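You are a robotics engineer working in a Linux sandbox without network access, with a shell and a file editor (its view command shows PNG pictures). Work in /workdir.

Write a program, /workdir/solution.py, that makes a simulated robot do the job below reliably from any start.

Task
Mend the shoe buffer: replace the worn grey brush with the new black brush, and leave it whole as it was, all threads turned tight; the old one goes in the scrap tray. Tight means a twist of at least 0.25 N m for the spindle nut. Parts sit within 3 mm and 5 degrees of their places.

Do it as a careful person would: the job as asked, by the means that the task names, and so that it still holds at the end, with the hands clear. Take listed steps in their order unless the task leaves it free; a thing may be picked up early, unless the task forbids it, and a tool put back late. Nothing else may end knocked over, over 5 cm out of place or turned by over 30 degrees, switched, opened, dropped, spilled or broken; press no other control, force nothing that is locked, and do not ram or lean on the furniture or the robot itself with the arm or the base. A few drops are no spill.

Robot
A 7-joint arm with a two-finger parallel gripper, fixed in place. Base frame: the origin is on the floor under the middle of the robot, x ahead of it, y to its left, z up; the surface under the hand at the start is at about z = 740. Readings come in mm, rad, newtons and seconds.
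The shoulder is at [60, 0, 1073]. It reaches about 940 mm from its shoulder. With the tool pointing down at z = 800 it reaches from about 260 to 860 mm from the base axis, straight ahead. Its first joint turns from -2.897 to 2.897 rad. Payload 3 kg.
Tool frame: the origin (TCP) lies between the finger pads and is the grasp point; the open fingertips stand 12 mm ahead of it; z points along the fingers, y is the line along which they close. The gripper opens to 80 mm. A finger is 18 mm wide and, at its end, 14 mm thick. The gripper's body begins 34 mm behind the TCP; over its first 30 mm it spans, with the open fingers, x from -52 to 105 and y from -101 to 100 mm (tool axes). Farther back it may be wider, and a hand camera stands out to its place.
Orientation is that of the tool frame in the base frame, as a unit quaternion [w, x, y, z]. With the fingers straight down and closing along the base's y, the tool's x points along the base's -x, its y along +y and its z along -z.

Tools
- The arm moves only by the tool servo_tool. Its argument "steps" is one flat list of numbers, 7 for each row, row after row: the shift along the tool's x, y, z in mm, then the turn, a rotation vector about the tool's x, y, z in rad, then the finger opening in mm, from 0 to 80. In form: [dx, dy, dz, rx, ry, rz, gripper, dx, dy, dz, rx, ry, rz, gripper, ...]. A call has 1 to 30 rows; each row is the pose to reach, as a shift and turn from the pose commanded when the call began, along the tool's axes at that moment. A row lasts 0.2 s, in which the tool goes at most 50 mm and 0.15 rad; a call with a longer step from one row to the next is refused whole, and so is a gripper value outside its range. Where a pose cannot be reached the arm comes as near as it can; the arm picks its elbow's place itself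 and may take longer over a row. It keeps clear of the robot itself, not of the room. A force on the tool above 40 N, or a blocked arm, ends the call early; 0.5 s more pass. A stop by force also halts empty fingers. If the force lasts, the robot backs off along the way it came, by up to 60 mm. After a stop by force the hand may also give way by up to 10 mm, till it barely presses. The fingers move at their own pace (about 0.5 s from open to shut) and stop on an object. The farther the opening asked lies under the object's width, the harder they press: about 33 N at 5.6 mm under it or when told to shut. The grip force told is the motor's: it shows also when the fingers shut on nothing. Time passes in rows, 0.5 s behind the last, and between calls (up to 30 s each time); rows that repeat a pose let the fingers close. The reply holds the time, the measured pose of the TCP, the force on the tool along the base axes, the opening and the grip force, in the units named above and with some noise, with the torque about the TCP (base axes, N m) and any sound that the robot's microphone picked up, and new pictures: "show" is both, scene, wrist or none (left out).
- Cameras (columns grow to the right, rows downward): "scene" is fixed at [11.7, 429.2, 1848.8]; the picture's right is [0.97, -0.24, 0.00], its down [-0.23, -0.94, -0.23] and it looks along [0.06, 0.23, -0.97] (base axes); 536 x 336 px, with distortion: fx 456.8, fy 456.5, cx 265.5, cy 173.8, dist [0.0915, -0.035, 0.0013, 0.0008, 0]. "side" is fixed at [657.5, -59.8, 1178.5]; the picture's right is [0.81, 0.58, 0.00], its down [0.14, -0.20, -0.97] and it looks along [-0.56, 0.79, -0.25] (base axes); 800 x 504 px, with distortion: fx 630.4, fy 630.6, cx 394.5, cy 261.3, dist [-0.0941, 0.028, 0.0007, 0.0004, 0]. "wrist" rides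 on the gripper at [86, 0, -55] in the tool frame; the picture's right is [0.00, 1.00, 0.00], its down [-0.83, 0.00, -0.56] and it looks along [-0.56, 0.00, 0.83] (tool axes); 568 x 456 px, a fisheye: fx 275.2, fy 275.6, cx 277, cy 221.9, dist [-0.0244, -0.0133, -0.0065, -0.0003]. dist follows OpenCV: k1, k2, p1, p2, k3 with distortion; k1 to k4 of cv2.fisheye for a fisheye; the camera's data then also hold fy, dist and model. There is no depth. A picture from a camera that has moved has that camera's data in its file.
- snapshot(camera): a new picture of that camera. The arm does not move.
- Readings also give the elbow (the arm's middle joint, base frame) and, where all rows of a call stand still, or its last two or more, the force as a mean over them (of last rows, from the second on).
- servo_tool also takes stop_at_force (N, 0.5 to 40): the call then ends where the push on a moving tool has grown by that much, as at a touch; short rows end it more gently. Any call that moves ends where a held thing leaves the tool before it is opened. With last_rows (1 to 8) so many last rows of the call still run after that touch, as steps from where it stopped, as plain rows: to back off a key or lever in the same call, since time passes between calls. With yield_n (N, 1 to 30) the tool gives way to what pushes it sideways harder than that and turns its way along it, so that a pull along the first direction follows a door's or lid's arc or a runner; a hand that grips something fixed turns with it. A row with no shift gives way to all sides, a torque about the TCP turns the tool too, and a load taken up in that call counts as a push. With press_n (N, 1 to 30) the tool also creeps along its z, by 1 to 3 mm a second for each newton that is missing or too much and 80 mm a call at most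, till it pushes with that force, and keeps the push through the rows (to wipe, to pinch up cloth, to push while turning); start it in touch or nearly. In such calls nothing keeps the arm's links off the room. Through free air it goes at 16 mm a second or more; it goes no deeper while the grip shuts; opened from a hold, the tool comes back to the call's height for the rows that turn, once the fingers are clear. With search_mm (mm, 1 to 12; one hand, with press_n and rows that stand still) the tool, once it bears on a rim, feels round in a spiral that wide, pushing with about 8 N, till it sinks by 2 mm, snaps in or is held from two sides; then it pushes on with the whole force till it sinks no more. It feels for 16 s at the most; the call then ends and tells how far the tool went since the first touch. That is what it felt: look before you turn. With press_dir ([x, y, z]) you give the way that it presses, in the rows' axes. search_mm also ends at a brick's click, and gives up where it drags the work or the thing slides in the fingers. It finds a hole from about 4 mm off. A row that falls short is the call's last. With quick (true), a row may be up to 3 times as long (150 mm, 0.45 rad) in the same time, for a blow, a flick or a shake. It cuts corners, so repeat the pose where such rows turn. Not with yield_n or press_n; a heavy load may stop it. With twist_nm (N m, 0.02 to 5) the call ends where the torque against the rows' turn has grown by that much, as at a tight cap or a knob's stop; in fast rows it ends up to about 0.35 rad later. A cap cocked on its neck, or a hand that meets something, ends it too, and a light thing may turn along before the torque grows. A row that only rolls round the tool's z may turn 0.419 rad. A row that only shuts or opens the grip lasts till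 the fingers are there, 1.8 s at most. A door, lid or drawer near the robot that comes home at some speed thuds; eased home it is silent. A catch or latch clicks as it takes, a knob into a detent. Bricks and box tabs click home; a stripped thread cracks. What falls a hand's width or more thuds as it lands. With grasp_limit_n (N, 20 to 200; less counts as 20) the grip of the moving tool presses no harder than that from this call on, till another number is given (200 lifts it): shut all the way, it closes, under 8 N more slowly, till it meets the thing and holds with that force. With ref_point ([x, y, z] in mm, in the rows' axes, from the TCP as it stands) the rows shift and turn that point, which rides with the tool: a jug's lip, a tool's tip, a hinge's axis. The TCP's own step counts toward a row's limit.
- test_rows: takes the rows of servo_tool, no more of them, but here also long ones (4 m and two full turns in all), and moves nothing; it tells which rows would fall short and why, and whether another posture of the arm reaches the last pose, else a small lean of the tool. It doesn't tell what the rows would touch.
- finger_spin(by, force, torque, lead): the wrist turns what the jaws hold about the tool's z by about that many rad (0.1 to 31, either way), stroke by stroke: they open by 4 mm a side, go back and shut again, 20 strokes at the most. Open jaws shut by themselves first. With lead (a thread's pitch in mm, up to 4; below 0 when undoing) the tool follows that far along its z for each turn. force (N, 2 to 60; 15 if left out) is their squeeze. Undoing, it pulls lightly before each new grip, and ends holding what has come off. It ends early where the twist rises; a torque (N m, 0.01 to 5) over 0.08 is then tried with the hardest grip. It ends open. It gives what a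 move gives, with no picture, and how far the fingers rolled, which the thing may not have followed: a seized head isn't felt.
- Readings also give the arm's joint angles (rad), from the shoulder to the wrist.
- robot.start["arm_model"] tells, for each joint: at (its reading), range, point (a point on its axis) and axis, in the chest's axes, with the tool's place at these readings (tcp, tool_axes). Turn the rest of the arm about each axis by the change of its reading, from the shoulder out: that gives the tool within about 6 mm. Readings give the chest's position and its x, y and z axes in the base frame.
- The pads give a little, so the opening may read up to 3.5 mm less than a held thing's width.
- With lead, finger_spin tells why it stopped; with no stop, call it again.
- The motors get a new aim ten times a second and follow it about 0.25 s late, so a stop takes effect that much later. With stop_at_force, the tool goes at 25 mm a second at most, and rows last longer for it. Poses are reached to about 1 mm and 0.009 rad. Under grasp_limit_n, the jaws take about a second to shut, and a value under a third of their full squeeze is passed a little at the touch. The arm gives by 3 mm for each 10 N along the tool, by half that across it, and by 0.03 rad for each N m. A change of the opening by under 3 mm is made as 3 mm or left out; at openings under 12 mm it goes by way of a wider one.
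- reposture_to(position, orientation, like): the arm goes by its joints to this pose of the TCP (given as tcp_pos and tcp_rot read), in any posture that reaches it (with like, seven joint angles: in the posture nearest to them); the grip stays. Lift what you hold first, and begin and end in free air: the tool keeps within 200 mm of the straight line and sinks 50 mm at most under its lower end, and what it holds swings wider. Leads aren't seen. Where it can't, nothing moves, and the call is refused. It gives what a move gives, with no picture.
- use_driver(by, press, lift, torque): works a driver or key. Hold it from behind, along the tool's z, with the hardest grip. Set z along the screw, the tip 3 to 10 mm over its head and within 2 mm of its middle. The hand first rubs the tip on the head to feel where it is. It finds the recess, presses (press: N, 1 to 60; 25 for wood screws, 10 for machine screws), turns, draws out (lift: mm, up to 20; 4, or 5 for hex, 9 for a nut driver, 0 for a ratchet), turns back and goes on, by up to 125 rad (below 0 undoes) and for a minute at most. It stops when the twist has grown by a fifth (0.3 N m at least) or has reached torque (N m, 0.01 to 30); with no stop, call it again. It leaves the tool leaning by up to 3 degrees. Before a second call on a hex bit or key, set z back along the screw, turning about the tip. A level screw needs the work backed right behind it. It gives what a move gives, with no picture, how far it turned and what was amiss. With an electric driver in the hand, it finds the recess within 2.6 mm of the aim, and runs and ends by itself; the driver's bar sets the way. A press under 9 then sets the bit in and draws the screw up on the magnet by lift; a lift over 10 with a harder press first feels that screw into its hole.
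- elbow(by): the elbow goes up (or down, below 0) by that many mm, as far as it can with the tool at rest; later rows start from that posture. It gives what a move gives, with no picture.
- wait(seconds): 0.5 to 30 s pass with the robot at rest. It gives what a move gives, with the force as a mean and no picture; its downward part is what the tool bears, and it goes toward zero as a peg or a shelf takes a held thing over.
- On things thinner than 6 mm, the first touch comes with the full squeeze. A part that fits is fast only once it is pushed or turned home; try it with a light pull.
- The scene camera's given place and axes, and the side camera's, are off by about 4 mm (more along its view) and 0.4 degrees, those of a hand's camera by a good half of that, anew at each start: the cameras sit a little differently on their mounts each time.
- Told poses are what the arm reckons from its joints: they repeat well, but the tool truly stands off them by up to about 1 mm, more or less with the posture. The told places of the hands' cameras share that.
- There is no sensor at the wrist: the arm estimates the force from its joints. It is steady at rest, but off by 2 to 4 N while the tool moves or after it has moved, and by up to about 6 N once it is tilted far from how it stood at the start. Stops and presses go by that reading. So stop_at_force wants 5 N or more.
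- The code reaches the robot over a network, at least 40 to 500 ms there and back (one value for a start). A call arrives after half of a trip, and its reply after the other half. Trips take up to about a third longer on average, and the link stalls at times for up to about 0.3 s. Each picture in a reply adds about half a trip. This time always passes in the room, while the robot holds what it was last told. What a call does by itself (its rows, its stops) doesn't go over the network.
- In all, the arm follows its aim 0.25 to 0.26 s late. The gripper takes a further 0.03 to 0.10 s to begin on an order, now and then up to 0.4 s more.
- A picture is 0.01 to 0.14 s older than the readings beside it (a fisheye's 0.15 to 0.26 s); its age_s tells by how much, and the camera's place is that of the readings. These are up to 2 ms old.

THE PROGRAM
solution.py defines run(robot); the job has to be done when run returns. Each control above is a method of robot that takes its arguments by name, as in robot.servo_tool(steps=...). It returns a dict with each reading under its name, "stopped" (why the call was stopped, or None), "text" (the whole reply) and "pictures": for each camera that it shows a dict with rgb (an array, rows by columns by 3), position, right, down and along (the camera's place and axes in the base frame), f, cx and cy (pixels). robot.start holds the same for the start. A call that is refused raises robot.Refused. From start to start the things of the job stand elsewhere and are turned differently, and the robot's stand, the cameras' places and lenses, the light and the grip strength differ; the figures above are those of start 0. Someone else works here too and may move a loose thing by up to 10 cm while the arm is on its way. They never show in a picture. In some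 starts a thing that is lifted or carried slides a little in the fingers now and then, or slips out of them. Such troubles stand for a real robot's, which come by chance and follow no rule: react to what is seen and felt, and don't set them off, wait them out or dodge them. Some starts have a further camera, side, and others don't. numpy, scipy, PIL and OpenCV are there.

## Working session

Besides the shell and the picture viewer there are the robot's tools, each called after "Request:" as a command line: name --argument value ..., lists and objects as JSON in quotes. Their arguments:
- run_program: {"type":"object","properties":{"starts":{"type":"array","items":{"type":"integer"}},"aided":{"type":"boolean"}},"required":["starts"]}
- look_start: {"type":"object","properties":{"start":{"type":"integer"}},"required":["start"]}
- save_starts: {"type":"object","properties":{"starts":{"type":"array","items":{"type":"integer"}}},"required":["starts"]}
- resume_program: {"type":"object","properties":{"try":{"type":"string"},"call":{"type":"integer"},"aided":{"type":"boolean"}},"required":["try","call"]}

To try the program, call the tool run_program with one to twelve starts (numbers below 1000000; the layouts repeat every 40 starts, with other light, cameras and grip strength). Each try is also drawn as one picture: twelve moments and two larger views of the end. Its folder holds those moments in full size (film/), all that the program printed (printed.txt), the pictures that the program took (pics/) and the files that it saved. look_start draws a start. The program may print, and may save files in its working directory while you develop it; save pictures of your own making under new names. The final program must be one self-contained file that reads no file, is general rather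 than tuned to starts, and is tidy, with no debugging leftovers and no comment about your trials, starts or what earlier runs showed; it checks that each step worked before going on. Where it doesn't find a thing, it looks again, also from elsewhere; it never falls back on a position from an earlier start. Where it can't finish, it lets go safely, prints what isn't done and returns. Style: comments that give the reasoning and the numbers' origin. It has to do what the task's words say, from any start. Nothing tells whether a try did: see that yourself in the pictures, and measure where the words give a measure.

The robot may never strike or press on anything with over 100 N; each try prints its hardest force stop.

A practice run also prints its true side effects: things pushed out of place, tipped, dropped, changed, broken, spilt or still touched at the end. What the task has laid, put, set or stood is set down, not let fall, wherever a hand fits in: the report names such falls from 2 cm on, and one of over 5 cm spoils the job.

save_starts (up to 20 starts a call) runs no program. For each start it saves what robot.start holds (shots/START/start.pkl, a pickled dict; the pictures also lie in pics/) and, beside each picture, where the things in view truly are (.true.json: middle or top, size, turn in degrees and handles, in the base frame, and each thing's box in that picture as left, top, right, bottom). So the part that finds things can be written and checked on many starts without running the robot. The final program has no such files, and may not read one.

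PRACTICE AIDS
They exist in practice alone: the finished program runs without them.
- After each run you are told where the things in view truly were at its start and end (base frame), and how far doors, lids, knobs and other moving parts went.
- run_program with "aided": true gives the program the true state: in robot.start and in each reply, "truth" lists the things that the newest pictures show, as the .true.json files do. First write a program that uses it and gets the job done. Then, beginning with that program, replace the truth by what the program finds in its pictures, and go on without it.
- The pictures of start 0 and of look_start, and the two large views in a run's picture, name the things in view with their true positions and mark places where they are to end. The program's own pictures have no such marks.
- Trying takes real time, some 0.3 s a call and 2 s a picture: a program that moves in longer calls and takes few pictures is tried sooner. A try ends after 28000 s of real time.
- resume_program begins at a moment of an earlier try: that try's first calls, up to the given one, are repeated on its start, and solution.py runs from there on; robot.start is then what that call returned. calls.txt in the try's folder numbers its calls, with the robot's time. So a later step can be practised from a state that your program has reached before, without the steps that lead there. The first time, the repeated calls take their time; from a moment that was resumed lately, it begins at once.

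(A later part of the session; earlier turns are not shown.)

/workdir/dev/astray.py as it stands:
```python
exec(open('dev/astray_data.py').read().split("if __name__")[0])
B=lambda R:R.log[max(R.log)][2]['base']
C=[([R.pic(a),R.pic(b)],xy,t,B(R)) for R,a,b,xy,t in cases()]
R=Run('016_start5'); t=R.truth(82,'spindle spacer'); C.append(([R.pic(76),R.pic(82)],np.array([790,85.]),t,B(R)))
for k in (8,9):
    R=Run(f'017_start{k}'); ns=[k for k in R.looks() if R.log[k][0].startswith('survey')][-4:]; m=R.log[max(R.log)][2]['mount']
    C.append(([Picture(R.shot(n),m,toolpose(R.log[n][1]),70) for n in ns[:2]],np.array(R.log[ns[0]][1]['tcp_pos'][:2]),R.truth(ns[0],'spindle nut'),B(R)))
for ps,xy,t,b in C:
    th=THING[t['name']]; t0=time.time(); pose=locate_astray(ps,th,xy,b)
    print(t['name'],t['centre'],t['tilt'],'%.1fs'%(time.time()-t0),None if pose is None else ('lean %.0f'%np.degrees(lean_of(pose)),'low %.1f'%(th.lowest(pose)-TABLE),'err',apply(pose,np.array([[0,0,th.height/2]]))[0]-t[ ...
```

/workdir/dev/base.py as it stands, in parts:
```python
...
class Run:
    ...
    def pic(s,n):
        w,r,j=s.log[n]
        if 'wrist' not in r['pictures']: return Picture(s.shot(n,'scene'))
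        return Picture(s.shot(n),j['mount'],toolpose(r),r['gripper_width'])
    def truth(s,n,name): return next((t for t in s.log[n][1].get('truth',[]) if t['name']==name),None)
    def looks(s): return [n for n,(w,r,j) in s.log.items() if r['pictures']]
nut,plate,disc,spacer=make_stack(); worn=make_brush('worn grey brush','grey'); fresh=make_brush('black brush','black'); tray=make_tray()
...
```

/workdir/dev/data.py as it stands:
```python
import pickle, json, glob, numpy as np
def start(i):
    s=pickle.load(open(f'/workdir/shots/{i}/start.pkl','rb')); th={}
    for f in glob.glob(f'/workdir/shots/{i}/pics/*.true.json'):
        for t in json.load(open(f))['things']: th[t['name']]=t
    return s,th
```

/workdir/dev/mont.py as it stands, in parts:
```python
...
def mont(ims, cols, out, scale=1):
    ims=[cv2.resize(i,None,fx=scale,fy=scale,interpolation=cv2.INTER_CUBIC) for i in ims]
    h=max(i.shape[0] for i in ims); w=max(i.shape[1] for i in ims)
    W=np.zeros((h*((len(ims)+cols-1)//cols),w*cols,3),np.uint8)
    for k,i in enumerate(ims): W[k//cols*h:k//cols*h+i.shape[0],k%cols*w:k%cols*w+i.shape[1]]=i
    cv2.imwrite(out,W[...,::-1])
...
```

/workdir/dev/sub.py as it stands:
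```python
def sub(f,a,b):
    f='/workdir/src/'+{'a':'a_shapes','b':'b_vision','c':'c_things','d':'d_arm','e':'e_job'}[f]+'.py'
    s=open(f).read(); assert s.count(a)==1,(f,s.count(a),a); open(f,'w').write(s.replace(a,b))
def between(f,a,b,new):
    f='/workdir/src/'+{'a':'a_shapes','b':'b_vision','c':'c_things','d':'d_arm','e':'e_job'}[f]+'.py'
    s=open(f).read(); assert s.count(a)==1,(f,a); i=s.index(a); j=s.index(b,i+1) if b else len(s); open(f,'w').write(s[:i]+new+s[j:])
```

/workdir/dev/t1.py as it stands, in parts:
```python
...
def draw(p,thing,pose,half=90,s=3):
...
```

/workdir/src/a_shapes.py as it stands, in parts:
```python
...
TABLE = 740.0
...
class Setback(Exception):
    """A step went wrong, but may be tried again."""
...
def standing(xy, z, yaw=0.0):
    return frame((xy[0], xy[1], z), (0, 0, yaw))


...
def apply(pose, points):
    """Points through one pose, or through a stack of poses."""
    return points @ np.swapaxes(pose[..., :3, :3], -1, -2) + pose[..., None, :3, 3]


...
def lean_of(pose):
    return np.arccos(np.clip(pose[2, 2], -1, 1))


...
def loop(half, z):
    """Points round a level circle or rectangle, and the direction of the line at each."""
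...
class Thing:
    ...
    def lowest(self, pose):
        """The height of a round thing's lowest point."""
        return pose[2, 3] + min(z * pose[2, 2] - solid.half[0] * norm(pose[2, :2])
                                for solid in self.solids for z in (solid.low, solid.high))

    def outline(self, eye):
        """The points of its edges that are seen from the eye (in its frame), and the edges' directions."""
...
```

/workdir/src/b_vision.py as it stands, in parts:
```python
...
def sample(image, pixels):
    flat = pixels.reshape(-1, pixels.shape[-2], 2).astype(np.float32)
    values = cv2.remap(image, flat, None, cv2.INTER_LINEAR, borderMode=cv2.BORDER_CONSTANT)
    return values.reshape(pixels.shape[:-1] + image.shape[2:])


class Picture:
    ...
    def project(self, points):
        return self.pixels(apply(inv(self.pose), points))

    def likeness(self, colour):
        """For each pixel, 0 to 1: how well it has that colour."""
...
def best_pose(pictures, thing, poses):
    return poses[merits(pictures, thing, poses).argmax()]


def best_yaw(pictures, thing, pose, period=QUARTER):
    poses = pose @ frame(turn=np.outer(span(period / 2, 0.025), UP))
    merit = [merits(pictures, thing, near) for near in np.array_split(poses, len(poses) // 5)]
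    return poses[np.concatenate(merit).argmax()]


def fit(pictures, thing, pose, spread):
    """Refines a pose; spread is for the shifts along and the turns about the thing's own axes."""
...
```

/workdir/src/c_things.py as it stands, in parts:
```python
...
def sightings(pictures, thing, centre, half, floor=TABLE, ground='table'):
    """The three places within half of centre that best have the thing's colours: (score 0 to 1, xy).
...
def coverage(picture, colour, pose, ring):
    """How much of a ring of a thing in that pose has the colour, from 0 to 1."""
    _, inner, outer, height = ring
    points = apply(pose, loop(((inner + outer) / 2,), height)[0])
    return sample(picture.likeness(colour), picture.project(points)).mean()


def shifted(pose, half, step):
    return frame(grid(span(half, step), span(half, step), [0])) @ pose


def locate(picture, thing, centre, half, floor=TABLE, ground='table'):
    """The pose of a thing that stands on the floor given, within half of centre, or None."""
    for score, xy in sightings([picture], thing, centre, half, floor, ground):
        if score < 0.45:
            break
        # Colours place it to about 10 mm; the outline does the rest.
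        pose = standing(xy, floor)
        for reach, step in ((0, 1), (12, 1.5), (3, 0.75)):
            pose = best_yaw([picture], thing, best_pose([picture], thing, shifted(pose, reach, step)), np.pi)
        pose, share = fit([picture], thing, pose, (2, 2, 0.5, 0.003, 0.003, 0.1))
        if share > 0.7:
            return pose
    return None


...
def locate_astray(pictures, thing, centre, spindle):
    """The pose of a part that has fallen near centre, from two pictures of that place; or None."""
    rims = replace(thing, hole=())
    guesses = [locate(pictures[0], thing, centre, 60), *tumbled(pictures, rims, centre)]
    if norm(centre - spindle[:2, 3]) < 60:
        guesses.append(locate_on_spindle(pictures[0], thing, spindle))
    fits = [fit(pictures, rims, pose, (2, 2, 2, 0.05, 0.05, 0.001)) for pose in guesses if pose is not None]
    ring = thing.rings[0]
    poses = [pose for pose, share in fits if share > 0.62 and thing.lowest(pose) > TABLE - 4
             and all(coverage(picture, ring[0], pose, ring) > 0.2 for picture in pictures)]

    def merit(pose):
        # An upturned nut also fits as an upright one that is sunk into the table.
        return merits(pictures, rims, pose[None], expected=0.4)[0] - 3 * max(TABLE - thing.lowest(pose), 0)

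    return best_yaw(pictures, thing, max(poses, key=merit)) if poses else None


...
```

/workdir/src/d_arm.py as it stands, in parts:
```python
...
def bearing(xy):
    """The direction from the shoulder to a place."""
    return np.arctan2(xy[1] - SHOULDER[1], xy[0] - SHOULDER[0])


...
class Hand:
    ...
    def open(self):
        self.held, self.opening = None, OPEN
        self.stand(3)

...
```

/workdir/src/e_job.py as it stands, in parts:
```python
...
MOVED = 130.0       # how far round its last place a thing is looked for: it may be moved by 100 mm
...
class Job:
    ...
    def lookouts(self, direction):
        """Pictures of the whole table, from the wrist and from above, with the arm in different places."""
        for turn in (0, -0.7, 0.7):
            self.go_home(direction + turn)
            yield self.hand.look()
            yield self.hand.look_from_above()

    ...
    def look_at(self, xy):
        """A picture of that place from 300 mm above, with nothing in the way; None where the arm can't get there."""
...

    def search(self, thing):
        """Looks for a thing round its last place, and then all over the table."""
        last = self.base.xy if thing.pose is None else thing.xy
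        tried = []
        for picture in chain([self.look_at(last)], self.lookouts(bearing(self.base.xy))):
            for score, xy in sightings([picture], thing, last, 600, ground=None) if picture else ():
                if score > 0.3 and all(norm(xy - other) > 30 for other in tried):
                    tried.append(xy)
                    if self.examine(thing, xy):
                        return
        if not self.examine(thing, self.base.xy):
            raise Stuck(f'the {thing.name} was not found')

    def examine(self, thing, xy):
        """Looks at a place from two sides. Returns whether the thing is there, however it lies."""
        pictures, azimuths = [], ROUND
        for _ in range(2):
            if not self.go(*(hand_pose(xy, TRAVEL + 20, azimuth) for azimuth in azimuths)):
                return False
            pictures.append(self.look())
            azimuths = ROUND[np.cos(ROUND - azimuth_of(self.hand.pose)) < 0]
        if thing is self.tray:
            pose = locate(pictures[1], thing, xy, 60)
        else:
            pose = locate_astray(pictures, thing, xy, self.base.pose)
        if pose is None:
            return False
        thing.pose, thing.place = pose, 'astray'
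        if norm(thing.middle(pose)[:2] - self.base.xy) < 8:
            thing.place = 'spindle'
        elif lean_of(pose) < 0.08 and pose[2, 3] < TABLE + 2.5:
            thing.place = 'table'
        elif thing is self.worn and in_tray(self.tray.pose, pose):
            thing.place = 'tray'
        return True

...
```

```bash
cd /workdir; tail -45 runs/020_start0/trace.txt | cut -c1-220; for k in 2 4 5 12; do echo "=== $k"; grep -B7 -A3 SETBACK runs/020_start$k/trace.txt | cut -c1-240; done
```

```text
148 502.1 move.mount.rise.travel [ 71.1 689.1 944.9] az 22 t 0.1 F [ 1.6  0.9 -0.6] w 70.0 |  
149 502.9 move.mount.relocate.look.look [ 71.1 689.1 944.8] az 22 t 0.1 F [ 1.6  0.9 -0.7] w 70.0 |  
       locate_on_spindle polishing disc [ 71.3 689.8 856. ] lean 0.0 share 0.88 err [ 0.3 -0.2  0. ] yaw -0.0 true tilt 0
       plan 48 feasible 23 best 0.11 0.2s
150 505.5 move.take.approach.travel [-108.7  599.7  945.9] az 54 t 0.1 F [ 1.1  1.  -2.1] w 70.0 |  
151 506.3 move.take.approach.relocate.look.look [-108.2  599.8  945.8] az 54 t -0.1 F [ 1.1  1.  -2.2] w 70.0 |  
       locate clamp plate [-108.5  599.6  740.1] lean 0.0 share 0.74 err [ 0.5 -0.4  0.1] yaw 1.6 true tilt 0
152 509.3 move.take.approach.close_in.travel [-108.8  599.7  799.3] az 54 t 0.1 F [ 0.1  0.7 -0.7] w 70.0 |  
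153 510.1 move.take.approach.close_in.relocate.look.look [-108.9  599.6  799.3] az 54 t -0.1 F [ 0.   0.8 -0.6] w 70.0 |  
       locate clamp plate None
  SETBACK the clamp plate is not where it was
154 513.8 rise.travel [-109.2  599.3  945.2] az 54 t 0.1 F [ 0.2  1.3 -1.8] w 70.0 |  
       plan 2 feasible 1 best 0.21 0.1s
155 518.7 search.look_at.go.travel [ -80.3  503.8 1059.6] az -74 t -0.0 F [-0.1  0.  -0.5] w 70.0 |  
156 519.4 search.look_at.look.look [ -80.5  503.8 1059.5] az -74 t -0.0 F [-0.2  0.  -0.5] w 70.0 |  
       plan 48 feasible 0 best inf 0.1s
       plan 48 feasible 0 best inf 0.1s
       plan 48 feasible 0 best inf 0.1s
157 521.7 search.lookouts.go_home.travel [  68.   478.6 1101.3] az -74 t 0.0 F [ 0.1  1.3 -1.4] w 70.0 |  
158 523.6 search.lookouts.go_home.reposture [  67.6  479.9 1099.9] az -91 t -0.1 F [-0.5  0.5 -0.6] w 70.0 |  
159 524.3 search.lookouts.look [  67.7  480.2 1100.2] az -91 t 0.0 F [ 0.3 -0.6 -0.8] w 70.0 |  
       plan 48 feasible 0 best inf 0.1s
       plan 48 feasible 0 best inf 0.1s
       plan 48 feasible 0 best inf 0.1s
       plan 48 feasible 0 best inf 0.1s
       plan 48 feasible 0 best inf 0.1s
161 527.4 search.lookouts.go_home.reposture [ 375.8  361.8 1099.8] az -131 t -0.3 F [-0.1  2.6 -0.7] w 70.0 |  
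162 528.1 search.lookouts.look [ 375.6  362.  1099.8] az -131 t -0.3 F [-0.1  2.5 -0.8] w 70.0 |  
       plan 48 feasible 0 best inf 0.1s
       plan 48 feasible 0 best inf 0.1s
       plan 48 feasible 0 best inf 0.2s
164 531.4 search.lookouts.go_home.reposture [ -49.4  467.1 1099.6] az -77 t -0.3 F [ 0.8  0.6 -0.4] w 70.0 |  
165 532.2 search.lookouts.look [ -48.8  467.5 1099.9] az -77 t -0.3 F [ 0.8  0.5 -0.3] w 70.0 |  
       plan 48 feasible 0 best inf 0.1s
       plan 48 feasible 0 best inf 0.1s
       plan 48 feasible 21 best 0.11 0.3s
167 535.8 search.examine.go.travel [ 71.4 690.2 964.1] az -90 t 0.5 F [ 0.3  1.  -1. ] w 70.0 |  
168 536.6 search.examine.look.look [ 71.1 690.  964.4] az -90 t 0.4 F [ 0.3  1.1 -1. ] w 70.0 |  
       plan 24 feasible 11 best 0.15 0.1s
169 540.4 search.examine.go.travel [ 71.  690.3 964.6] az -180 t -0.0 F [ 0.8  0.2 -0.4] w 70.0 |  
170 541.2 search.examine.look.look [ 71.5 690.1 964.8] az -180 t -0.0 F [ 0.5  0.8 -0.2] w 70.0 |  
       locate clamp plate None
       locate_on_spindle clamp plate None
171 544.5 withdraw.travel [  71.5  690.  1019.7] az -180 t -0.0 F [-0.3  0.4  0.3] w 70.0 |  
cpu 33 s
=== 2
 97 415.0 move.take.approach.travel [ 603.7 -540.1  972.1] az -21 t 44.9 F [ 0.5 -1.2 -0.4] w 70.0 |  
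 98 416.0 move.take.approach.relocate.look.look [ 603.7 -540.   971.9] az -21 t 44.9 F [ 0.5 -1.3 -0.5] w 70.0 |  
       locate black brush [ 605.8 -540.2  740. ] lean 0.0 share 0.97 err [0.8 2.8 0. ] yaw -0.5 true tilt 0
 99 419.5 move.take.approach.close_in.travel [ 603.6 -539.1  826. ] az -21 t 45.2 F [ 1.6 -0.1  0.1] w 70.0 |  
100 420.5 move.take.approach.close_in.relocate.look.look [ 603.6 -539.1  826.1] az -21 t 45.2 F [ 1.5 -0.2  0. ] w 70.0 |  
       locate black brush None
       locate black brush None
  SETBACK the black brush is not where it was
101 423.7 rise.travel [ 603.5 -539.3  945.1] az -20 t 45.2 F [ 0.4 -0.2  0.2] w 70.0 |  
       plan 2 feasible 1 best 1.87 0.1s
102 429.6 search.look_at.go.travel [ 552.4 -487.7 1031.8] az -174 t 11.5 F [-0.4  0.4  0.6] w 70.0 |  
=== 4
 72 344.1 move.take.shut [737.4 282.1 857.7] az -30 t 44.9 F [-2.7 -2.3  0.1] w 30.6 |  
 73 346.6 move.take.rise.travel [737.3 282.3 948.3] az -30 t 44.9 F [-1.2 -0.4 -1. ] w 30.6 |  
 74 347.6 move.measure_grip.look.look [737.4 282.3 949.2] az -30 t 44.9 F [-0.1 -0.3 -0.9] w 30.6 |  
       locate_held spindle spacer [740.3 281.8 932.1] lean 0.0 share 0.88 in tool [-10.1  -1.   14.1] err [0.3 0.8 0.1] yaw -1.0 true tilt 0
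       plan 192 feasible 43 best 0.13 0.4s
 75 352.2 move.park.lay.carry.travel [ 767.6 -136.3  948.7] az -90 t 45.1 F [-0.8 -2.1 -0.7] w 30.6 |  
 76 353.9 move.park.lay.travel [ 768.5 -136.5  869.8] az -90 t 44.8 F [-1.1 -0.7 -0.1] w 0.0 | stopped in row 5: the held thing left the tool; the commande heard: thud stopped in row 5: the held thing left the tool; the commanded pose is no
  SETBACK the spindle spacer has left the fingers
 77 355.7 rise.open [ 768.5 -136.5  869.5] az -90 t 44.8 F [-0.7 -0.3 -1.2] w 69.8 |  
 78 358.0 rise.travel [ 768.  -136.4  945.3] az -90 t 44.7 F [-0.2 -0.2 -1.5] w 69.8 |  
       plan 2 feasible 1 best 0.20 0.1s
=== 5
 41 271.0 move.take.shut [639.1 380.  900. ] az -30 t 0.0 F [ 2.4  2.1 -1.2] w 44.4 |  
 42 272.7 move.take.rise.travel [638.2 379.7 946.1] az -30 t 0.0 F [-3.8 -0.4 -3.3] w 44.4 |  
 43 273.6 move.measure_grip.look.look [638.1 379.8 945.8] az -30 t 0.0 F [-3.9 -0.4 -3.4] w 44.4 |  
       locate spindle nut None
       locate_held clamp plate [638.6 378.8 932.4] lean 0.1 share 0.80 in tool [ 0.9  0.6 13.4] err [-0.4 -1.1  0.4] yaw -0.2 true tilt 0
       plan 192 feasible 94 best 0.11 0.7s
 44 276.7 move.park.lay.carry.travel [531.3 440.  945.9] az -15 t 0.4 F [0.3 0.6 0.6] w 0.0 | stopped in row 5: the held thing left the tool; the commande heard: thud stopped in row 5: the held thing left the tool; the commanded pose is now
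  SETBACK the clamp plate has left the fingers
 45 278.4 rise.open [531.3 440.1 945.9] az -15 t 0.2 F [0.3 0.4 0.3] w 70.2 |  
       plan 2 feasible 1 best 0.20 0.1s
 46 283.4 search.look_at.go.travel [ 458.   371.6 1060.2] az -137 t 0.0 F [-0.3  0.1 -1.3] w 70.2 |  
--
       plan 24 feasible 6 best 1.82 0.1s
 58 311.5 search.examine.go.travel [105.4 350.8 964.8] az 45 t 0.0 F [-1.2  0.6 -1. ] w 70.2 |  
 59 312.4 search.examine.look.look [105.3 350.7 964.8] az 45 t -0.0 F [-1.1  0.2 -1. ] w 70.2 |  
       locate clamp plate None
       plan 16 feasible 5 best 1.60 0.1s
 60 317.4 move.take.approach.travel [162.1 314.8 958.6] az -0 t -19.9 F [-0.5  0.3 -0.4] w 70.2 |  
 61 318.3 move.take.approach.relocate.look.look [162.  314.9 958.6] az -0 t -19.9 F [-0.5  0.3 -0.3] w 70.2 |  
  SETBACK the clamp plate is not where it was
       plan 2 feasible 1 best 2.84 0.1s
 62 323.1 search.look_at.go.travel [ 176.5  382.8 1059.3] az -107 t 0.4 F [-1.5 -0.4 -2.6] w 70.2 |  
 63 324.0 search.look_at.look.look [ 176.5  382.8 1059.3] az -107 t 0.4 F [-1.5 -0.4 -2.5] w 70.2 |  
=== 12
       locate black brush [764.3 340.5 740.6] lean 0.0 share 0.91 err [-0.7 -0.5  0.6] yaw 0.4 true tilt 0
101 397.8 move.take.approach.close_in.feel [763.8 339.8 780.6] az -95 t -20.1 F [-0.2  1.8  0.7] w 70.3 |  
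102 399.4 move.take.shut [763.8 339.8 780.7] az -95 t -20.1 F [-0.5  1.4  0.8] w 35.0 |  
103 403.3 move.take.rise.travel [763.3 340.1 972.2] az -95 t -20.1 F [-0.5  3.2 -2. ] w 35.0 |  
104 404.1 move.measure_grip.look.look [763.4 340.  972.1] az -95 t -20.1 F [-0.4  3.4 -1.7] w 35.0 |  
       locate spindle nut None
       locate_held black brush [762.4 339.5 932.3] lean 0.1 share 0.91 in tool [14.2  0.8 37.1] err [-0.7 -1.5  1.3] yaw 1.1 true tilt 0
  SETBACK the black brush needs another grip
       plan 192 feasible 91 best 0.13 0.6s
105 409.0 park.lay.carry.travel [ 790.7 -100.4  970.6] az -120 t -20.2 F [-0.8  0.7  1.2] w 35.0 |  
106 411.3 park.lay.travel [790.8 -99.9 825.8] az -120 t -20.2 F [-3.   0.8 -1.2] w 35.0 |  
```

View /workdir/runs/020_start4/film.png

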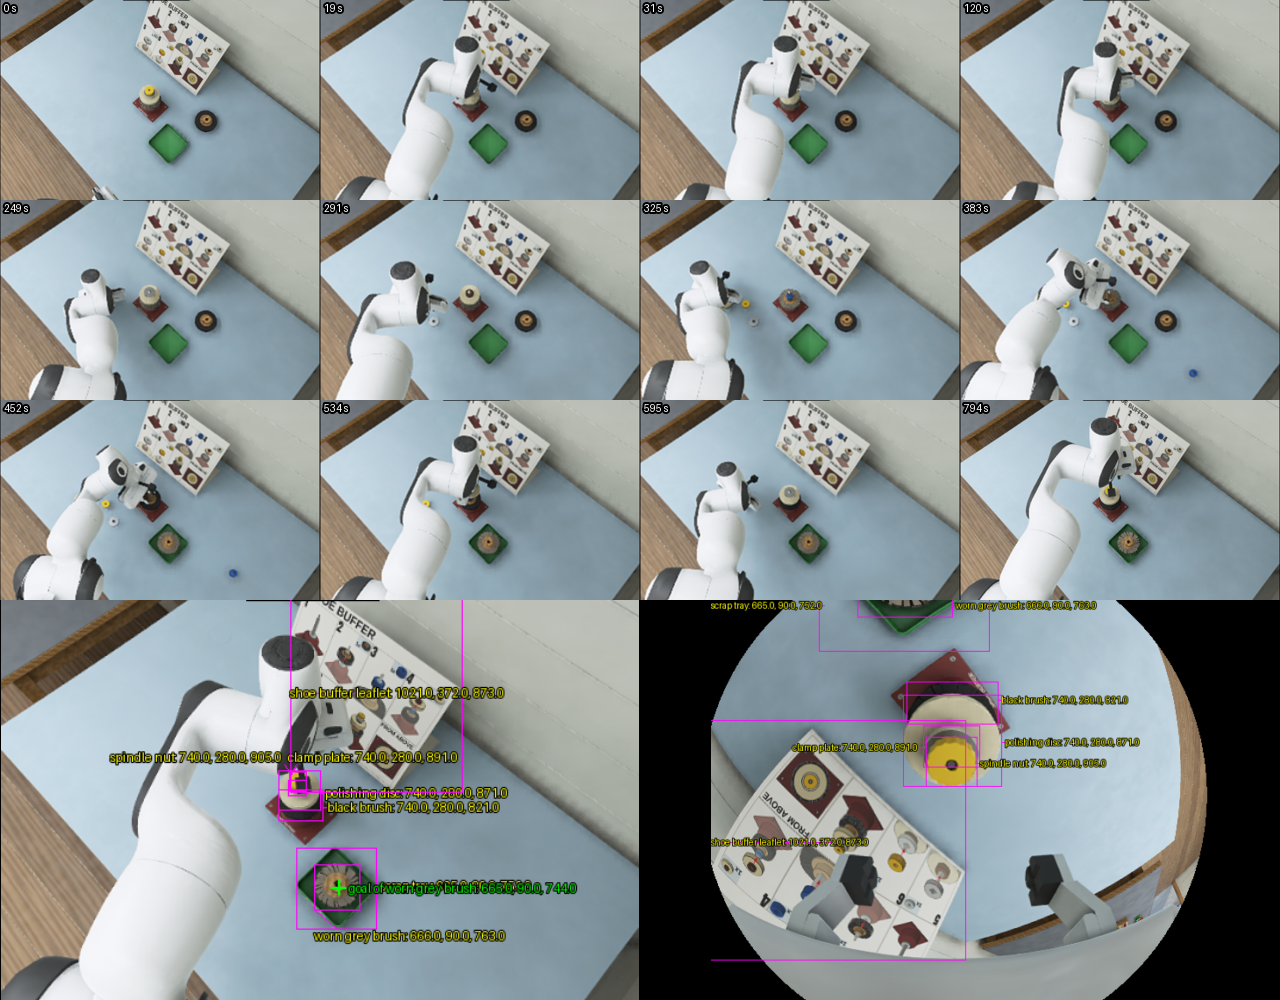

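```bash
cd /workdir; cat > /tmp/t.py <<'E'
exec(open('dev/base.py').read())
ims=[]
for name,n,th in (('020_start0',151,plate),('020_start0',153,plate),('020_start2',100,fresh),('020_start5',59,plate),('020_start5',61,plate),('020_start0',156,plate)):
    R=Run(name); p=R.pic(n); t=R.truth(n,th.name); print(name,n,t['centre'],t['tilt'])
    pose=standing(t['centre'],TABLE,np.radians(t['yaw']))
    if t['tilt']<5:
        for reach, step in ((0, 1), (6, 1.5), (3, 0.75)):
            pose = best_yaw([p], th, best_pose([p], th, shifted(pose, reach, step)), np.pi)
        pose,share=fit([p],th,pose,(2,2,.5,.003,.003,.1)); print('  share',share,sightings([p],th,pose[:2,3],MOVED),sightings([p],th,pose[:2,3],600,ground=None))
        for ring in th.rings+(('table',th.radius+8,th.radius+18,0),):
            pts=p.project(apply(pose,loop(((ring[1]+ring[2])/2,),ring[3])[0])); print('  ',ring[0],np.percentile(sample(p.tint,pts),[20,50,80],axis=0).T.ravel(),coverage(p,ring[0],pose,ring))
    else: pose=R.log[60][2]['poses']['clamp plate'][0]; print(pose,np.degrees(lean_of(pose)))
    ims.append(draw(p,th,pose,110,2))
mont(ims,3,'view/m.png')
E
python /tmp/t.py; sed -n '/ 44 276/,/ 82 /p' runs/020_start5/trace.txt | cut -c1-170
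```

```text
020_start0 151 [-109.0, 600.0, 745.0] 0
  share 0.7092198581560284 [(np.float32(1.0), array([-109.54,  598.62])), (np.float32(0.38786805), array([-238.54,  505.62])), (np.float32(0.32839528), array([-196.54,  475.62]))] [(np.float32(1.0), array([-594.54,  314.62])), (np.float32(1.0), array([-555.54,  323.62])), (np.float32(1.0), array([-516.54,  311.62]))]
   steel [ 0.1   0.1   0.1   0.16  0.16  0.16 -0.06 -0.06 -0.06] 1.0
   table [-0.1  -0.04 -0.01 -0.01 -0.01 -0.    0.    0.01  0.01] 1.0
020_start0 153 [-109.0, 600.0, 745.0] 0
  share 0.6170212765957447 [(np.float32(0.9298554), array([-106.25,  599.56])), (np.float32(0.67988753), array([-166.25,  629.56])), (np.float32(0.6282737), array([-61.25, 500.56]))] [(np.float32(1.0), array([-528.25,  672.56])), (np.float32(1.0), array([-495.25,  696.56])), (np.float32(1.0), array([-492.25,  648.56]))]
   steel [ 0.21  0.22  0.22  0.16  0.16  0.17 -0.05 -0.05 -0.05] 1.0
   table [-0.01  0.12  0.21 -0.    0.    0.01 -0.05  0.    0.01] 0.8860642
020_start2 100 [515.0, -585.0, 759.0] 0
  share 0.2 [(np.float32(0.3277267), array([ 536.17, -592.32])), (np.float32(0.17920665), array([ 527.17, -553.32])), (np.float32(0.041165654), array([ 569.17, -568.32]))] [(np.float32(0.24350433), array([ 522.17, -576.32])), (np.float32(0.124895826), array([ 558.17, -594.32])), (np.float32(0.09755354), array([ 765.17, -429.32]))]
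   orange [-1.05 -0.    0.16  0.11  0.12  0.36 -0.45 -0.1  -0.1 ] 0.022460938
   black [-1.21  0.13  0.17  0.09  0.12  0.13 -0.1  -0.1  -0.08] 0.1303711
   table [-0.38  0.08  0.17 -0.    0.1   0.12 -0.1  -0.09 -0.02] 0.21104431
 44 276.7 move.park.lay.carry.travel [531.3 440.  945.9] az -15 t 0.4 F [0.3 0.6 0.6] w 0.0 | stopped in row 5: the held thing left the tool; the commande heard: thud sto
  SETBACK the clamp plate has left the fingers
 45 278.4 rise.open [531.3 440.1 945.9] az -15 t 0.2 F [0.3 0.4 0.3] w 70.2 |  
       plan 2 feasible 1 best 0.20 0.1s
 46 283.4 search.look_at.go.travel [ 458.   371.6 1060.2] az -137 t 0.0 F [-0.3  0.1 -1.3] w 70.2 |  
 47 284.3 search.look_at.look.look [ 458.1  371.7 1060.2] az -137 t 0.1 F [-0.3  0.1 -1.4] w 70.2 |  
       plan 48 feasible 0 best inf 0.2s
       plan 48 feasible 0 best inf 0.2s
       plan 48 feasible 0 best inf 0.2s
 48 286.8 search.lookouts.go_home.travel [ 461.4  262.8 1099.8] az -137 t -0.0 F [ 0.3  0.5 -1.8] w 70.2 |  
 49 288.2 search.lookouts.go_home.reposture [ 461.5  263.2 1099.7] az -147 t 0.1 F [-1.2  1.  -0.5] w 70.2 |  
 50 289.1 search.lookouts.look [ 461.5  263.3 1100. ] az -147 t 0.1 F [-1.3  1.  -0.5] w 70.2 |  
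       plan 48 feasible 22 best 0.16 0.3s
 51 292.6 search.examine.go.travel [684.3 448.4 965.2] az -150 t -0.1 F [-0.4  1.1 -1.1] w 70.2 |  
 52 293.5 search.examine.look.look [684.3 448.3 965.7] az -150 t -0.2 F [-0.4  1.2 -1. ] w 70.2 |  
       plan 24 feasible 10 best 0.15 0.2s
 53 297.5 search.examine.go.travel [684.6 449.1 964.6] az -59 t 0.0 F [-1.5  0.6 -2.4] w 70.2 |  
 54 298.4 search.examine.look.look [684.5 449.1 964.7] az -60 t 0.0 F [-1.5  0.7 -2.4] w 70.2 |  
       locate clamp plate None
       plan 48 feasible 21 best 1.85 0.2s
 56 306.6 search.examine.go.travel [104.8 351.6 968.1] az -45 t -0.1 F [ 0.3  1.2 -1.8] w 70.2 |  
 57 307.4 search.examine.look.look [105.1 351.7 968.1] az -45 t -0.2 F [ 0.2  1.1 -1.7] w 70.2 |  
       plan 24 feasible 6 best 1.82 0.1s
 58 311.5 search.examine.go.travel [105.4 350.8 964.8] az 45 t 0.0 F [-1.2  0.6 -1. ] w 70.2 |  
 59 312.4 search.examine.look.look [105.3 350.7 964.8] az 45 t -0.0 F [-1.1  0.2 -1. ] w 70.2 |  
       locate clamp plate None
       plan 16 feasible 5 best 1.60 0.1s
 60 317.4 move.take.approach.travel [162.1 314.8 958.6] az -0 t -19.9 F [-0.5  0.3 -0.4] w 70.2 |  
 61 318.3 move.take.approach.relocate.look.look [162.  314.9 958.6] az -0 t -19.9 F [-0.5  0.3 -0.3] w 70.2 |  
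  SETBACK the clamp plate is not where it was
       plan 2 feasible 1 best 2.84 0.1s
 62 323.1 search.look_at.go.travel [ 176.5  382.8 1059.3] az -107 t 0.4 F [-1.5 -0.4 -2.6] w 70.2 |  
 63 324.0 search.look_at.look.look [ 176.5  382.8 1059.3] az -107 t 0.4 F [-1.5 -0.4 -2.5] w 70.2 |  
       plan 48 feasible 21 best 0.33 0.3s
 64 328.6 search.examine.go.travel [707.7 424.8 966.7] az -106 t -0.1 F [-1.1  0.9 -2.2] w 70.2 |  
 65 329.5 search.examine.look.look [707.7 424.7 966.7] az -106 t -0.1 F [-0.9  0.8 -2.5] w 70.2 |  
       plan 24 feasible 10 best 0.20 0.2s
 66 333.9 search.examine.go.travel [706.5 426.3 964.8] az 150 t -0.1 F [ 0.8 -0.2 -3.1] w 70.2 |  
 67 334.8 search.examine.look.look [706.5 426.2 964.8] az 150 t -0.1 F [ 0.7 -0.1 -3.2] w 70.2 |  
       locate clamp plate None
       plan 48 feasible 22 best 0.03 0.2s
 68 339.0 search.examine.go.travel [707.7 377.8 965.4] az 150 t -0.0 F [-3.2  1.4 -1.3] w 70.2 |  
 69 339.9 search.examine.look.look [707.7 378.  965.2] az 150 t -0.1 F [-3.2  1.5 -1.3] w 70.2 |  
       plan 24 feasible 12 best 0.18 0.2s
 70 344.3 search.examine.go.travel [708.1 379.  965. ] az -105 t -0.1 F [-1.3  0.  -0.7] w 70.2 |  
 71 345.2 search.examine.look.look [708.1 379.  965.1] az -105 t -0.1 F [-1.2  0.  -0.8] w 70.2 |  
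       locate clamp plate None
       plan 48 feasible 23 best 0.06 0.3s
 72 350.8 search.examine.go.travel [547.4 455.  965.7] az -90 t -0.2 F [-1.2  2.1 -2.3] w 70.2 |  
 73 351.7 search.examine.look.look [547.7 454.8 965.6] az -90 t -0.2 F [-1.1  2.1 -2.3] w 70.2 |  
       plan 24 feasible 11 best 0.15 0.2s
 74 355.8 search.examine.go.travel [548.2 456.7 964.9] az -180 t 0.2 F [-1.1 -0.8 -2.1] w 70.2 |  
 75 356.7 search.examine.look.look [548.2 456.6 964.6] az -180 t 0.3 F [-1.2 -0.7 -2.2] w 70.2 |  
       locate clamp plate [552.3 459.7 739.9] lean 0.0 share 0.96 
       plan 48 feasible 23 best 0.04 0.2s
 76 361.2 move.take.approach.travel [639.6 379.1 964.2] az 165 t 0.1 F [-2.6 -0.8 -2. ] w 70.2 |  
 77 362.1 move.take.approach.relocate.look.look [639.5 379.1 964.5] az 165 t -0.0 F [-2.1 -0.8 -1.9] w 70.2 |  
       locate_on_spindle polishing disc [639.7 379.4 856.1] lean 0.0 share 0.79 
 78 363.9 move.take.approach.close_in.travel [639.4 379.9 933.2] az 165 t -0.0 F [-1.4  0.2  0.2] w 70.2 |  
 79 364.8 move.take.approach.close_in.relocate.look.look [639.4 379.9 933.5] az 165 t -0.0 F [-1.4  0.1  0.1] w 70.2 |  
       locate_on_spindle polishing disc [639.5 379.1 856.2] lean 0.0 share 0.86 
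 80 369.1 move.take.approach.close_in.feel [640.6 379.2 888.1] az 165 t -0.0 F [-3.6  2.3 -2.4] w 70.2 |  
 81 370.3 move.take.approach.close_in.settle.travel [639.1 378.8 888.3] az 165 t -0.0 F [-4.   2.1 -2.1] w 70.2 |  
 82 372.2 move.take.shut [639.2 380.  888.1] az 165 t -0.2 F [-2.   5.6 -1.3] w 34.5 |  Traceback (most recent call last):
  File "/tmp/t.py", line 4, in <module>
    R=Run(name); p=R.pic(n); t=R.truth(n,th.name); print(name,n,t['centre'],t['tilt'])
                                                                ~^^^^^^^^^^
TypeError: 'NoneType' object is not subscriptable
```

View /workdir/view/m.png

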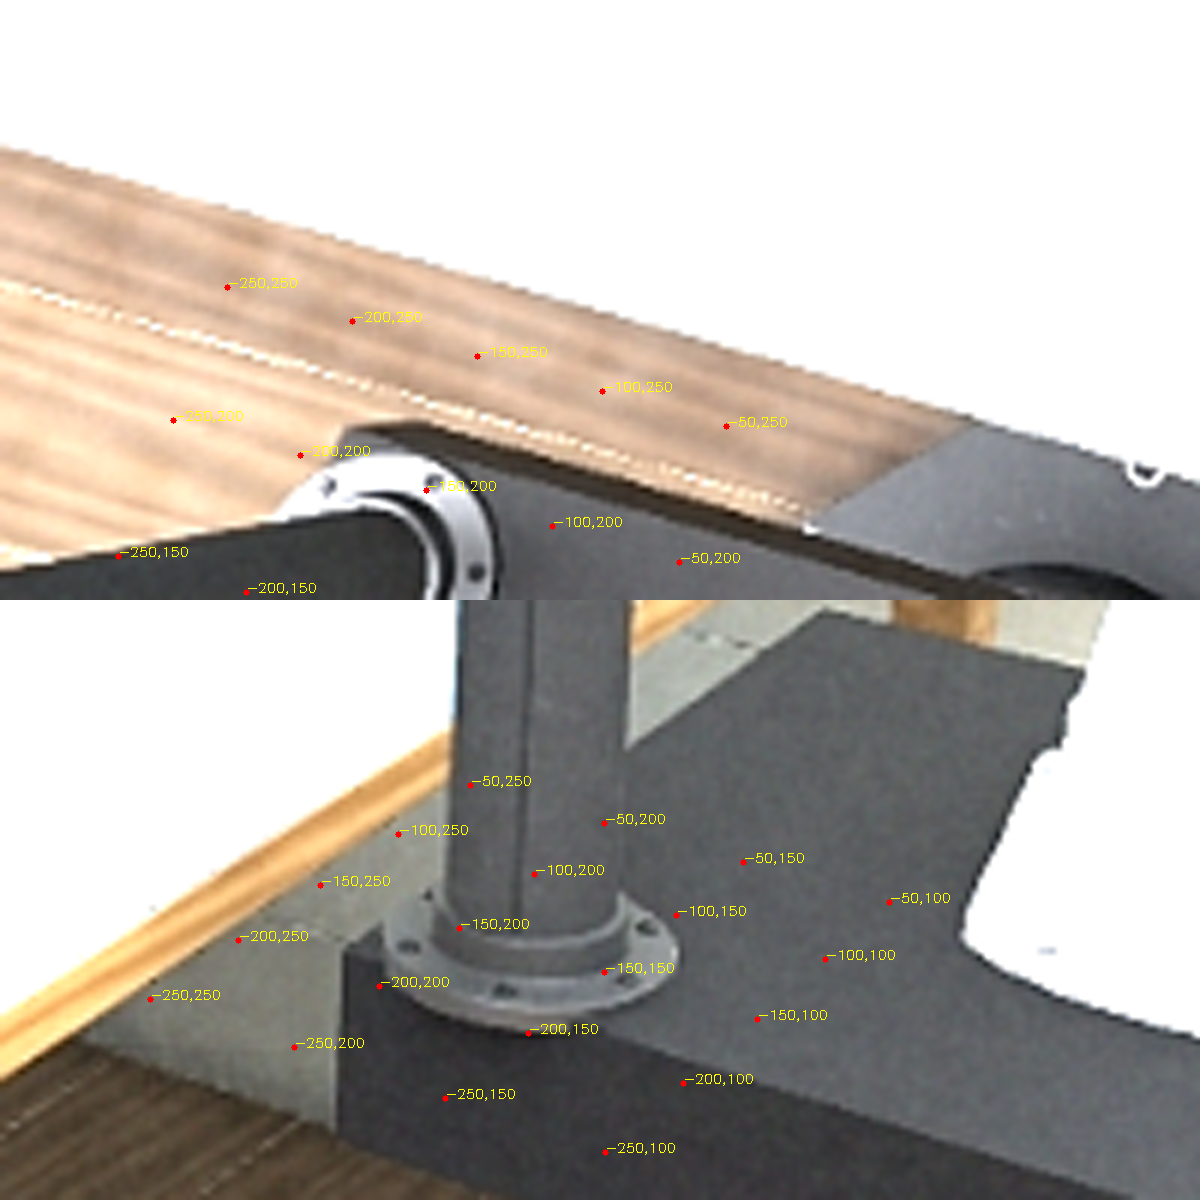

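```bash
cd /workdir; cat > /tmp/t.py <<'E'
exec(open('dev/base.py').read())
ims=[]
R=Run('020_start0')
for n in (151,153):
    p=R.pic(n); t=R.truth(n,plate.name); pose=standing(t['centre'],TABLE,np.radians(t['yaw']))
    pose,share=fit([p],plate,best_pose([p],plate,shifted(pose,3,.75)),(2,2,.5,.003,.003,.1)); ims.append(draw(p,plate,pose,76,3))
p=R.pic(156); ims.append(p.lens['rgb']); ims.append((np.dstack([p.likeness('steel')]*3)*255).astype(np.uint8))
R=Run('020_start5'); pose=R.log[60][2]['poses']['clamp plate'][0]; print(pose,np.degrees(lean_of(pose)))
for n in (57,59): ims.append(draw(R.pic(n),plate,pose,228,1))
p=R.pic(47); ims.append(p.lens['rgb']); ims.append((np.dstack([p.likeness('steel')]*3)*255).astype(np.uint8))
mont([cv2.resize(i,(456,456)) for i in ims],4,'view/m.png')
E
python /tmp/t.py
```

```text
[[ -0.01   0.01   1.   155.35]
 [  0.64   0.77  -0.   315.26]
 [ -0.77   0.64  -0.01 943.98]
 [  0.     0.     0.     1.  ]] 90.78781450437734
```

View /workdir/view/m.png

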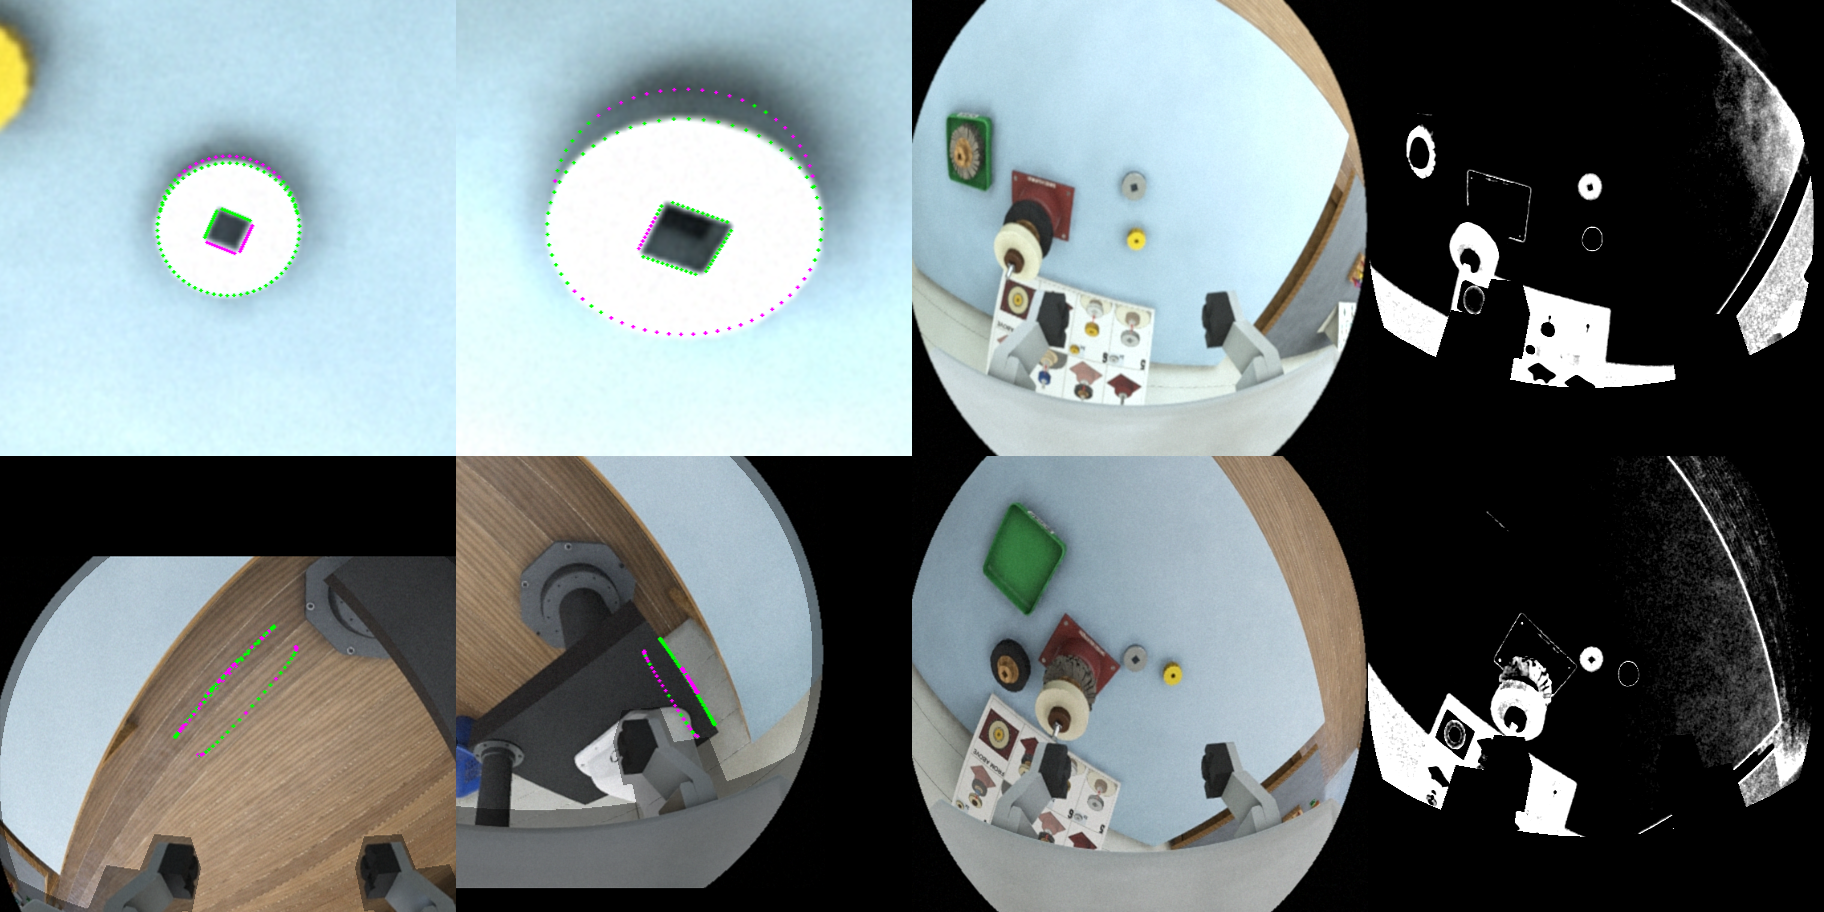

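```bash
cd /workdir; cat > /tmp/ed.py <<'E'
exec(open('/workdir/dev/sub.py').read())
sub('c',"""        if share > 0.7:
            return pose
""","""        # Glare or shade can hide a third of the outline. Right where the thing is expected, less is proof enough.
        if share > (0.5 if norm(pose[:2, 3] - centre) < 6 else 0.7):
            return pose
""")
sub('c',"""    poses = [pose for pose, share in fits if share > 0.62 and thing.lowest(pose) > TABLE - 4
             and all(coverage(picture, ring[0], pose, ring) > 0.2 for picture in pictures)]
""","""
    def possible(pose):
        # Away from the buffer, the highest thing to lie on is a brush's hub.
        supported = thing.lowest(pose) < TABLE + 45 or norm((pose - spindle)[:2, 3]) < 60
        coloured = all(coverage(picture, ring[0], pose, ring) > 0.2 for picture in pictures)
        return supported and coloured and thing.lowest(pose) > TABLE - 4
""")
sub('c',"""    return best_yaw(pictures, thing, max(poses, key=merit))""","""    poses = [pose for pose, share in fits if share > 0.62 and possible(pose)]
    return best_yaw(pictures, thing, max(poses, key=merit))""")
between('e','    def search(self','    def examine','''    def likely_places(self, thing):
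        """Where a lost thing may be: the nearby sightings of its colours, the places where it would not
        show against the table, and then the sightings all over the table."""
        def sighted(picture, centre, half):
            return [xy for score, xy in sightings([picture], thing, centre, half) if score > 0.45]

        if thing.pose is not None:
            picture = self.look_at(thing.xy)
            if picture:
                yield from sighted(picture, thing.xy, 300)
            yield from (thing.xy, self.base.xy, self.tray.xy)
        for picture in self.lookouts(bearing(self.base.xy)):
            yield from sighted(picture, self.base.xy, 700)

    def search(self, thing):
        tried = []
        for xy in self.likely_places(thing):
            if all(norm(xy - other) > 30 for other in tried):
                tried.append(xy)
                if self.examine(thing, xy):
                    return
        raise Setback(f'the {thing.name} was not found')

''')
E
python /tmp/ed.py
cat > /tmp/t.py <<'E'
exec(open('dev/base.py').read())
for name,n,th in (('020_start0',156,plate),('020_start0',159,plate),('020_start0',160,plate),('020_start5',47,plate),('020_start5',50,plate),('020_start5',55,plate),('016_start5',76,spacer),('016_start5',80,spacer),('016_start5',81,spacer),('016_start5',82,spacer),('020_start4',80,spacer)):
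    R=Run(name)
    if n not in R.looks(): print(name,n,'no look'); continue
    p=R.pic(n); t=R.truth(n,th.name); print(name,n,t and t['centre'],[(round(float(s),2),xy.round().tolist()) for s,xy in sightings([p],th,R.log[n][2]['base'][:2,3],700)])
R=Run('020_start0'); print(locate(R.pic(153),plate,R.log[153][2]['poses']['clamp plate'][0][:2,3],MOVED))
E
python /tmp/t.py; python dev/astray.py | cut -c1-100 | grep -c None
```

```text
020_start0 156 [-109.0, 600.0, 745.0] [(1.0, [-107.0, 599.0]), (0.77, [-17.0, 875.0]), (0.74, [-227.0, 881.0])]
020_start0 159 [-109.0, 600.0, 745.0] [(0.99, [-107.0, 599.0]), (0.76, [769.0, 503.0]), (0.76, [412.0, 269.0])]
020_start0 160 [-109.0, 600.0, 745.0] [(1.0, [-119.0, 611.0]), (0.73, [-56.0, 524.0]), (0.73, [-245.0, 899.0])]
020_start5 47 None [(0.98, [552.0, 459.0]), (0.79, [852.0, 519.0]), (0.77, [867.0, 261.0])]
020_start5 50 None [(0.97, [552.0, 459.0]), (0.93, [873.0, 264.0]), (0.82, [870.0, -321.0])]
020_start5 55 None [(0.8, [669.0, 540.0]), (0.77, [1089.0, -66.0]), (0.73, [867.0, 261.0])]
016_start5 76 [793.0, 81.0, 756.0] [(0.88, [798.0, 72.0]), (0.33, [771.0, 102.0]), (0.0, [789.0, -3.0])]
016_start5 80 [793.0, 81.0, 756.0] [(0.89, [801.0, 78.0]), (0.16, [762.0, 87.0]), (0.13, [1338.0, 534.0])]
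016_start5 81 no look
016_start5 82 [793.0, 81.0, 756.0] [(0.82, [798.0, 81.0]), (0.0, [798.0, -3.0]), (0.0, [789.0, 192.0])]
020_start4 80 [771.0, -191.0, 748.0] [(0.96, [772.0, -191.0]), (0.09, [1411.0, 703.0]), (0.02, [1438.0, 733.0])]
[[   0.87   -0.49    0.   -108.25]
 [   0.49    0.87    0.    600.57]
 [  -0.     -0.      1.    740.2 ]
 [   0.      0.      0.      1.  ]]
0
```

Request:
save_starts --starts '[900003,900043,900083,900123,900163,900203,900016,900056,900096,900136,900176,900019,900059,900099,900030,900070,900110,900028,900068,900000]'

```text
shots/900003: start.pkl, pics/000_scene.true.json, pics/000_wrist.true.json, pics/000_side.true.json
shots/900043: start.pkl, pics/000_scene.true.json, pics/000_wrist.true.json, pics/000_side.true.json
shots/900083: start.pkl, pics/000_scene.true.json, pics/000_wrist.true.json, pics/000_side.true.json
shots/900123: start.pkl, pics/000_scene.true.json, pics/000_wrist.true.json, pics/000_side.true.json
shots/900163: start.pkl, pics/000_scene.true.json, pics/000_wrist.true.json, pics/000_side.true.json
shots/900203: start.pkl, pics/000_scene.true.json, pics/000_wrist.true.json, pics/000_side.true.json
shots/900016: start.pkl, pics/000_scene.true.json, pics/000_wrist.true.json, pics/000_side.true.json
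shots/900056: start.pkl, pics/000_scene.true.json, pics/000_wrist.true.json, pics/000_side.true.json
shots/900096: start.pkl, pics/000_scene.true.json, pics/000_wrist.true.json, pics/000_side.true.json
shots/900136: start.pkl, pics/000_scene.true.json, pics/000_wrist.true.json, pics/000_side.true.json
shots/900176: start.pkl, pics/000_scene.true.json, pics/000_wrist.true.json, pics/000_side.true.json
shots/900019: start.pkl, pics/000_scene.true.json, pics/000_wrist.true.json, pics/000_side.true.json
shots/900059: start.pkl, pics/000_scene.true.json, pics/000_wrist.true.json, pics/000_side.true.json
shots/900099: start.pkl, pics/000_scene.true.json, pics/000_wrist.true.json, pics/000_side.true.json
shots/900030: start.pkl, pics/000_scene.true.json, pics/000_wrist.true.json, pics/000_side.true.json
shots/900070: start.pkl, pics/000_scene.true.json, pics/000_wrist.true.json, pics/000_side.true.json
shots/900110: start.pkl, pics/000_scene.true.json, pics/000_wrist.true.json, pics/000_side.true.json
shots/900028: start.pkl, pics/000_scene.true.json, pics/000_wrist.true.json, pics/000_side.true.json
shots/900068: start.pkl, pics/000_scene.true.json, pics/000_wrist.true.json, pics/000_side.true.json
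shots/900000: start.pkl, pics/000_scene.true.json, pics/000_wrist.true.json, pics/000_side.true.json
```

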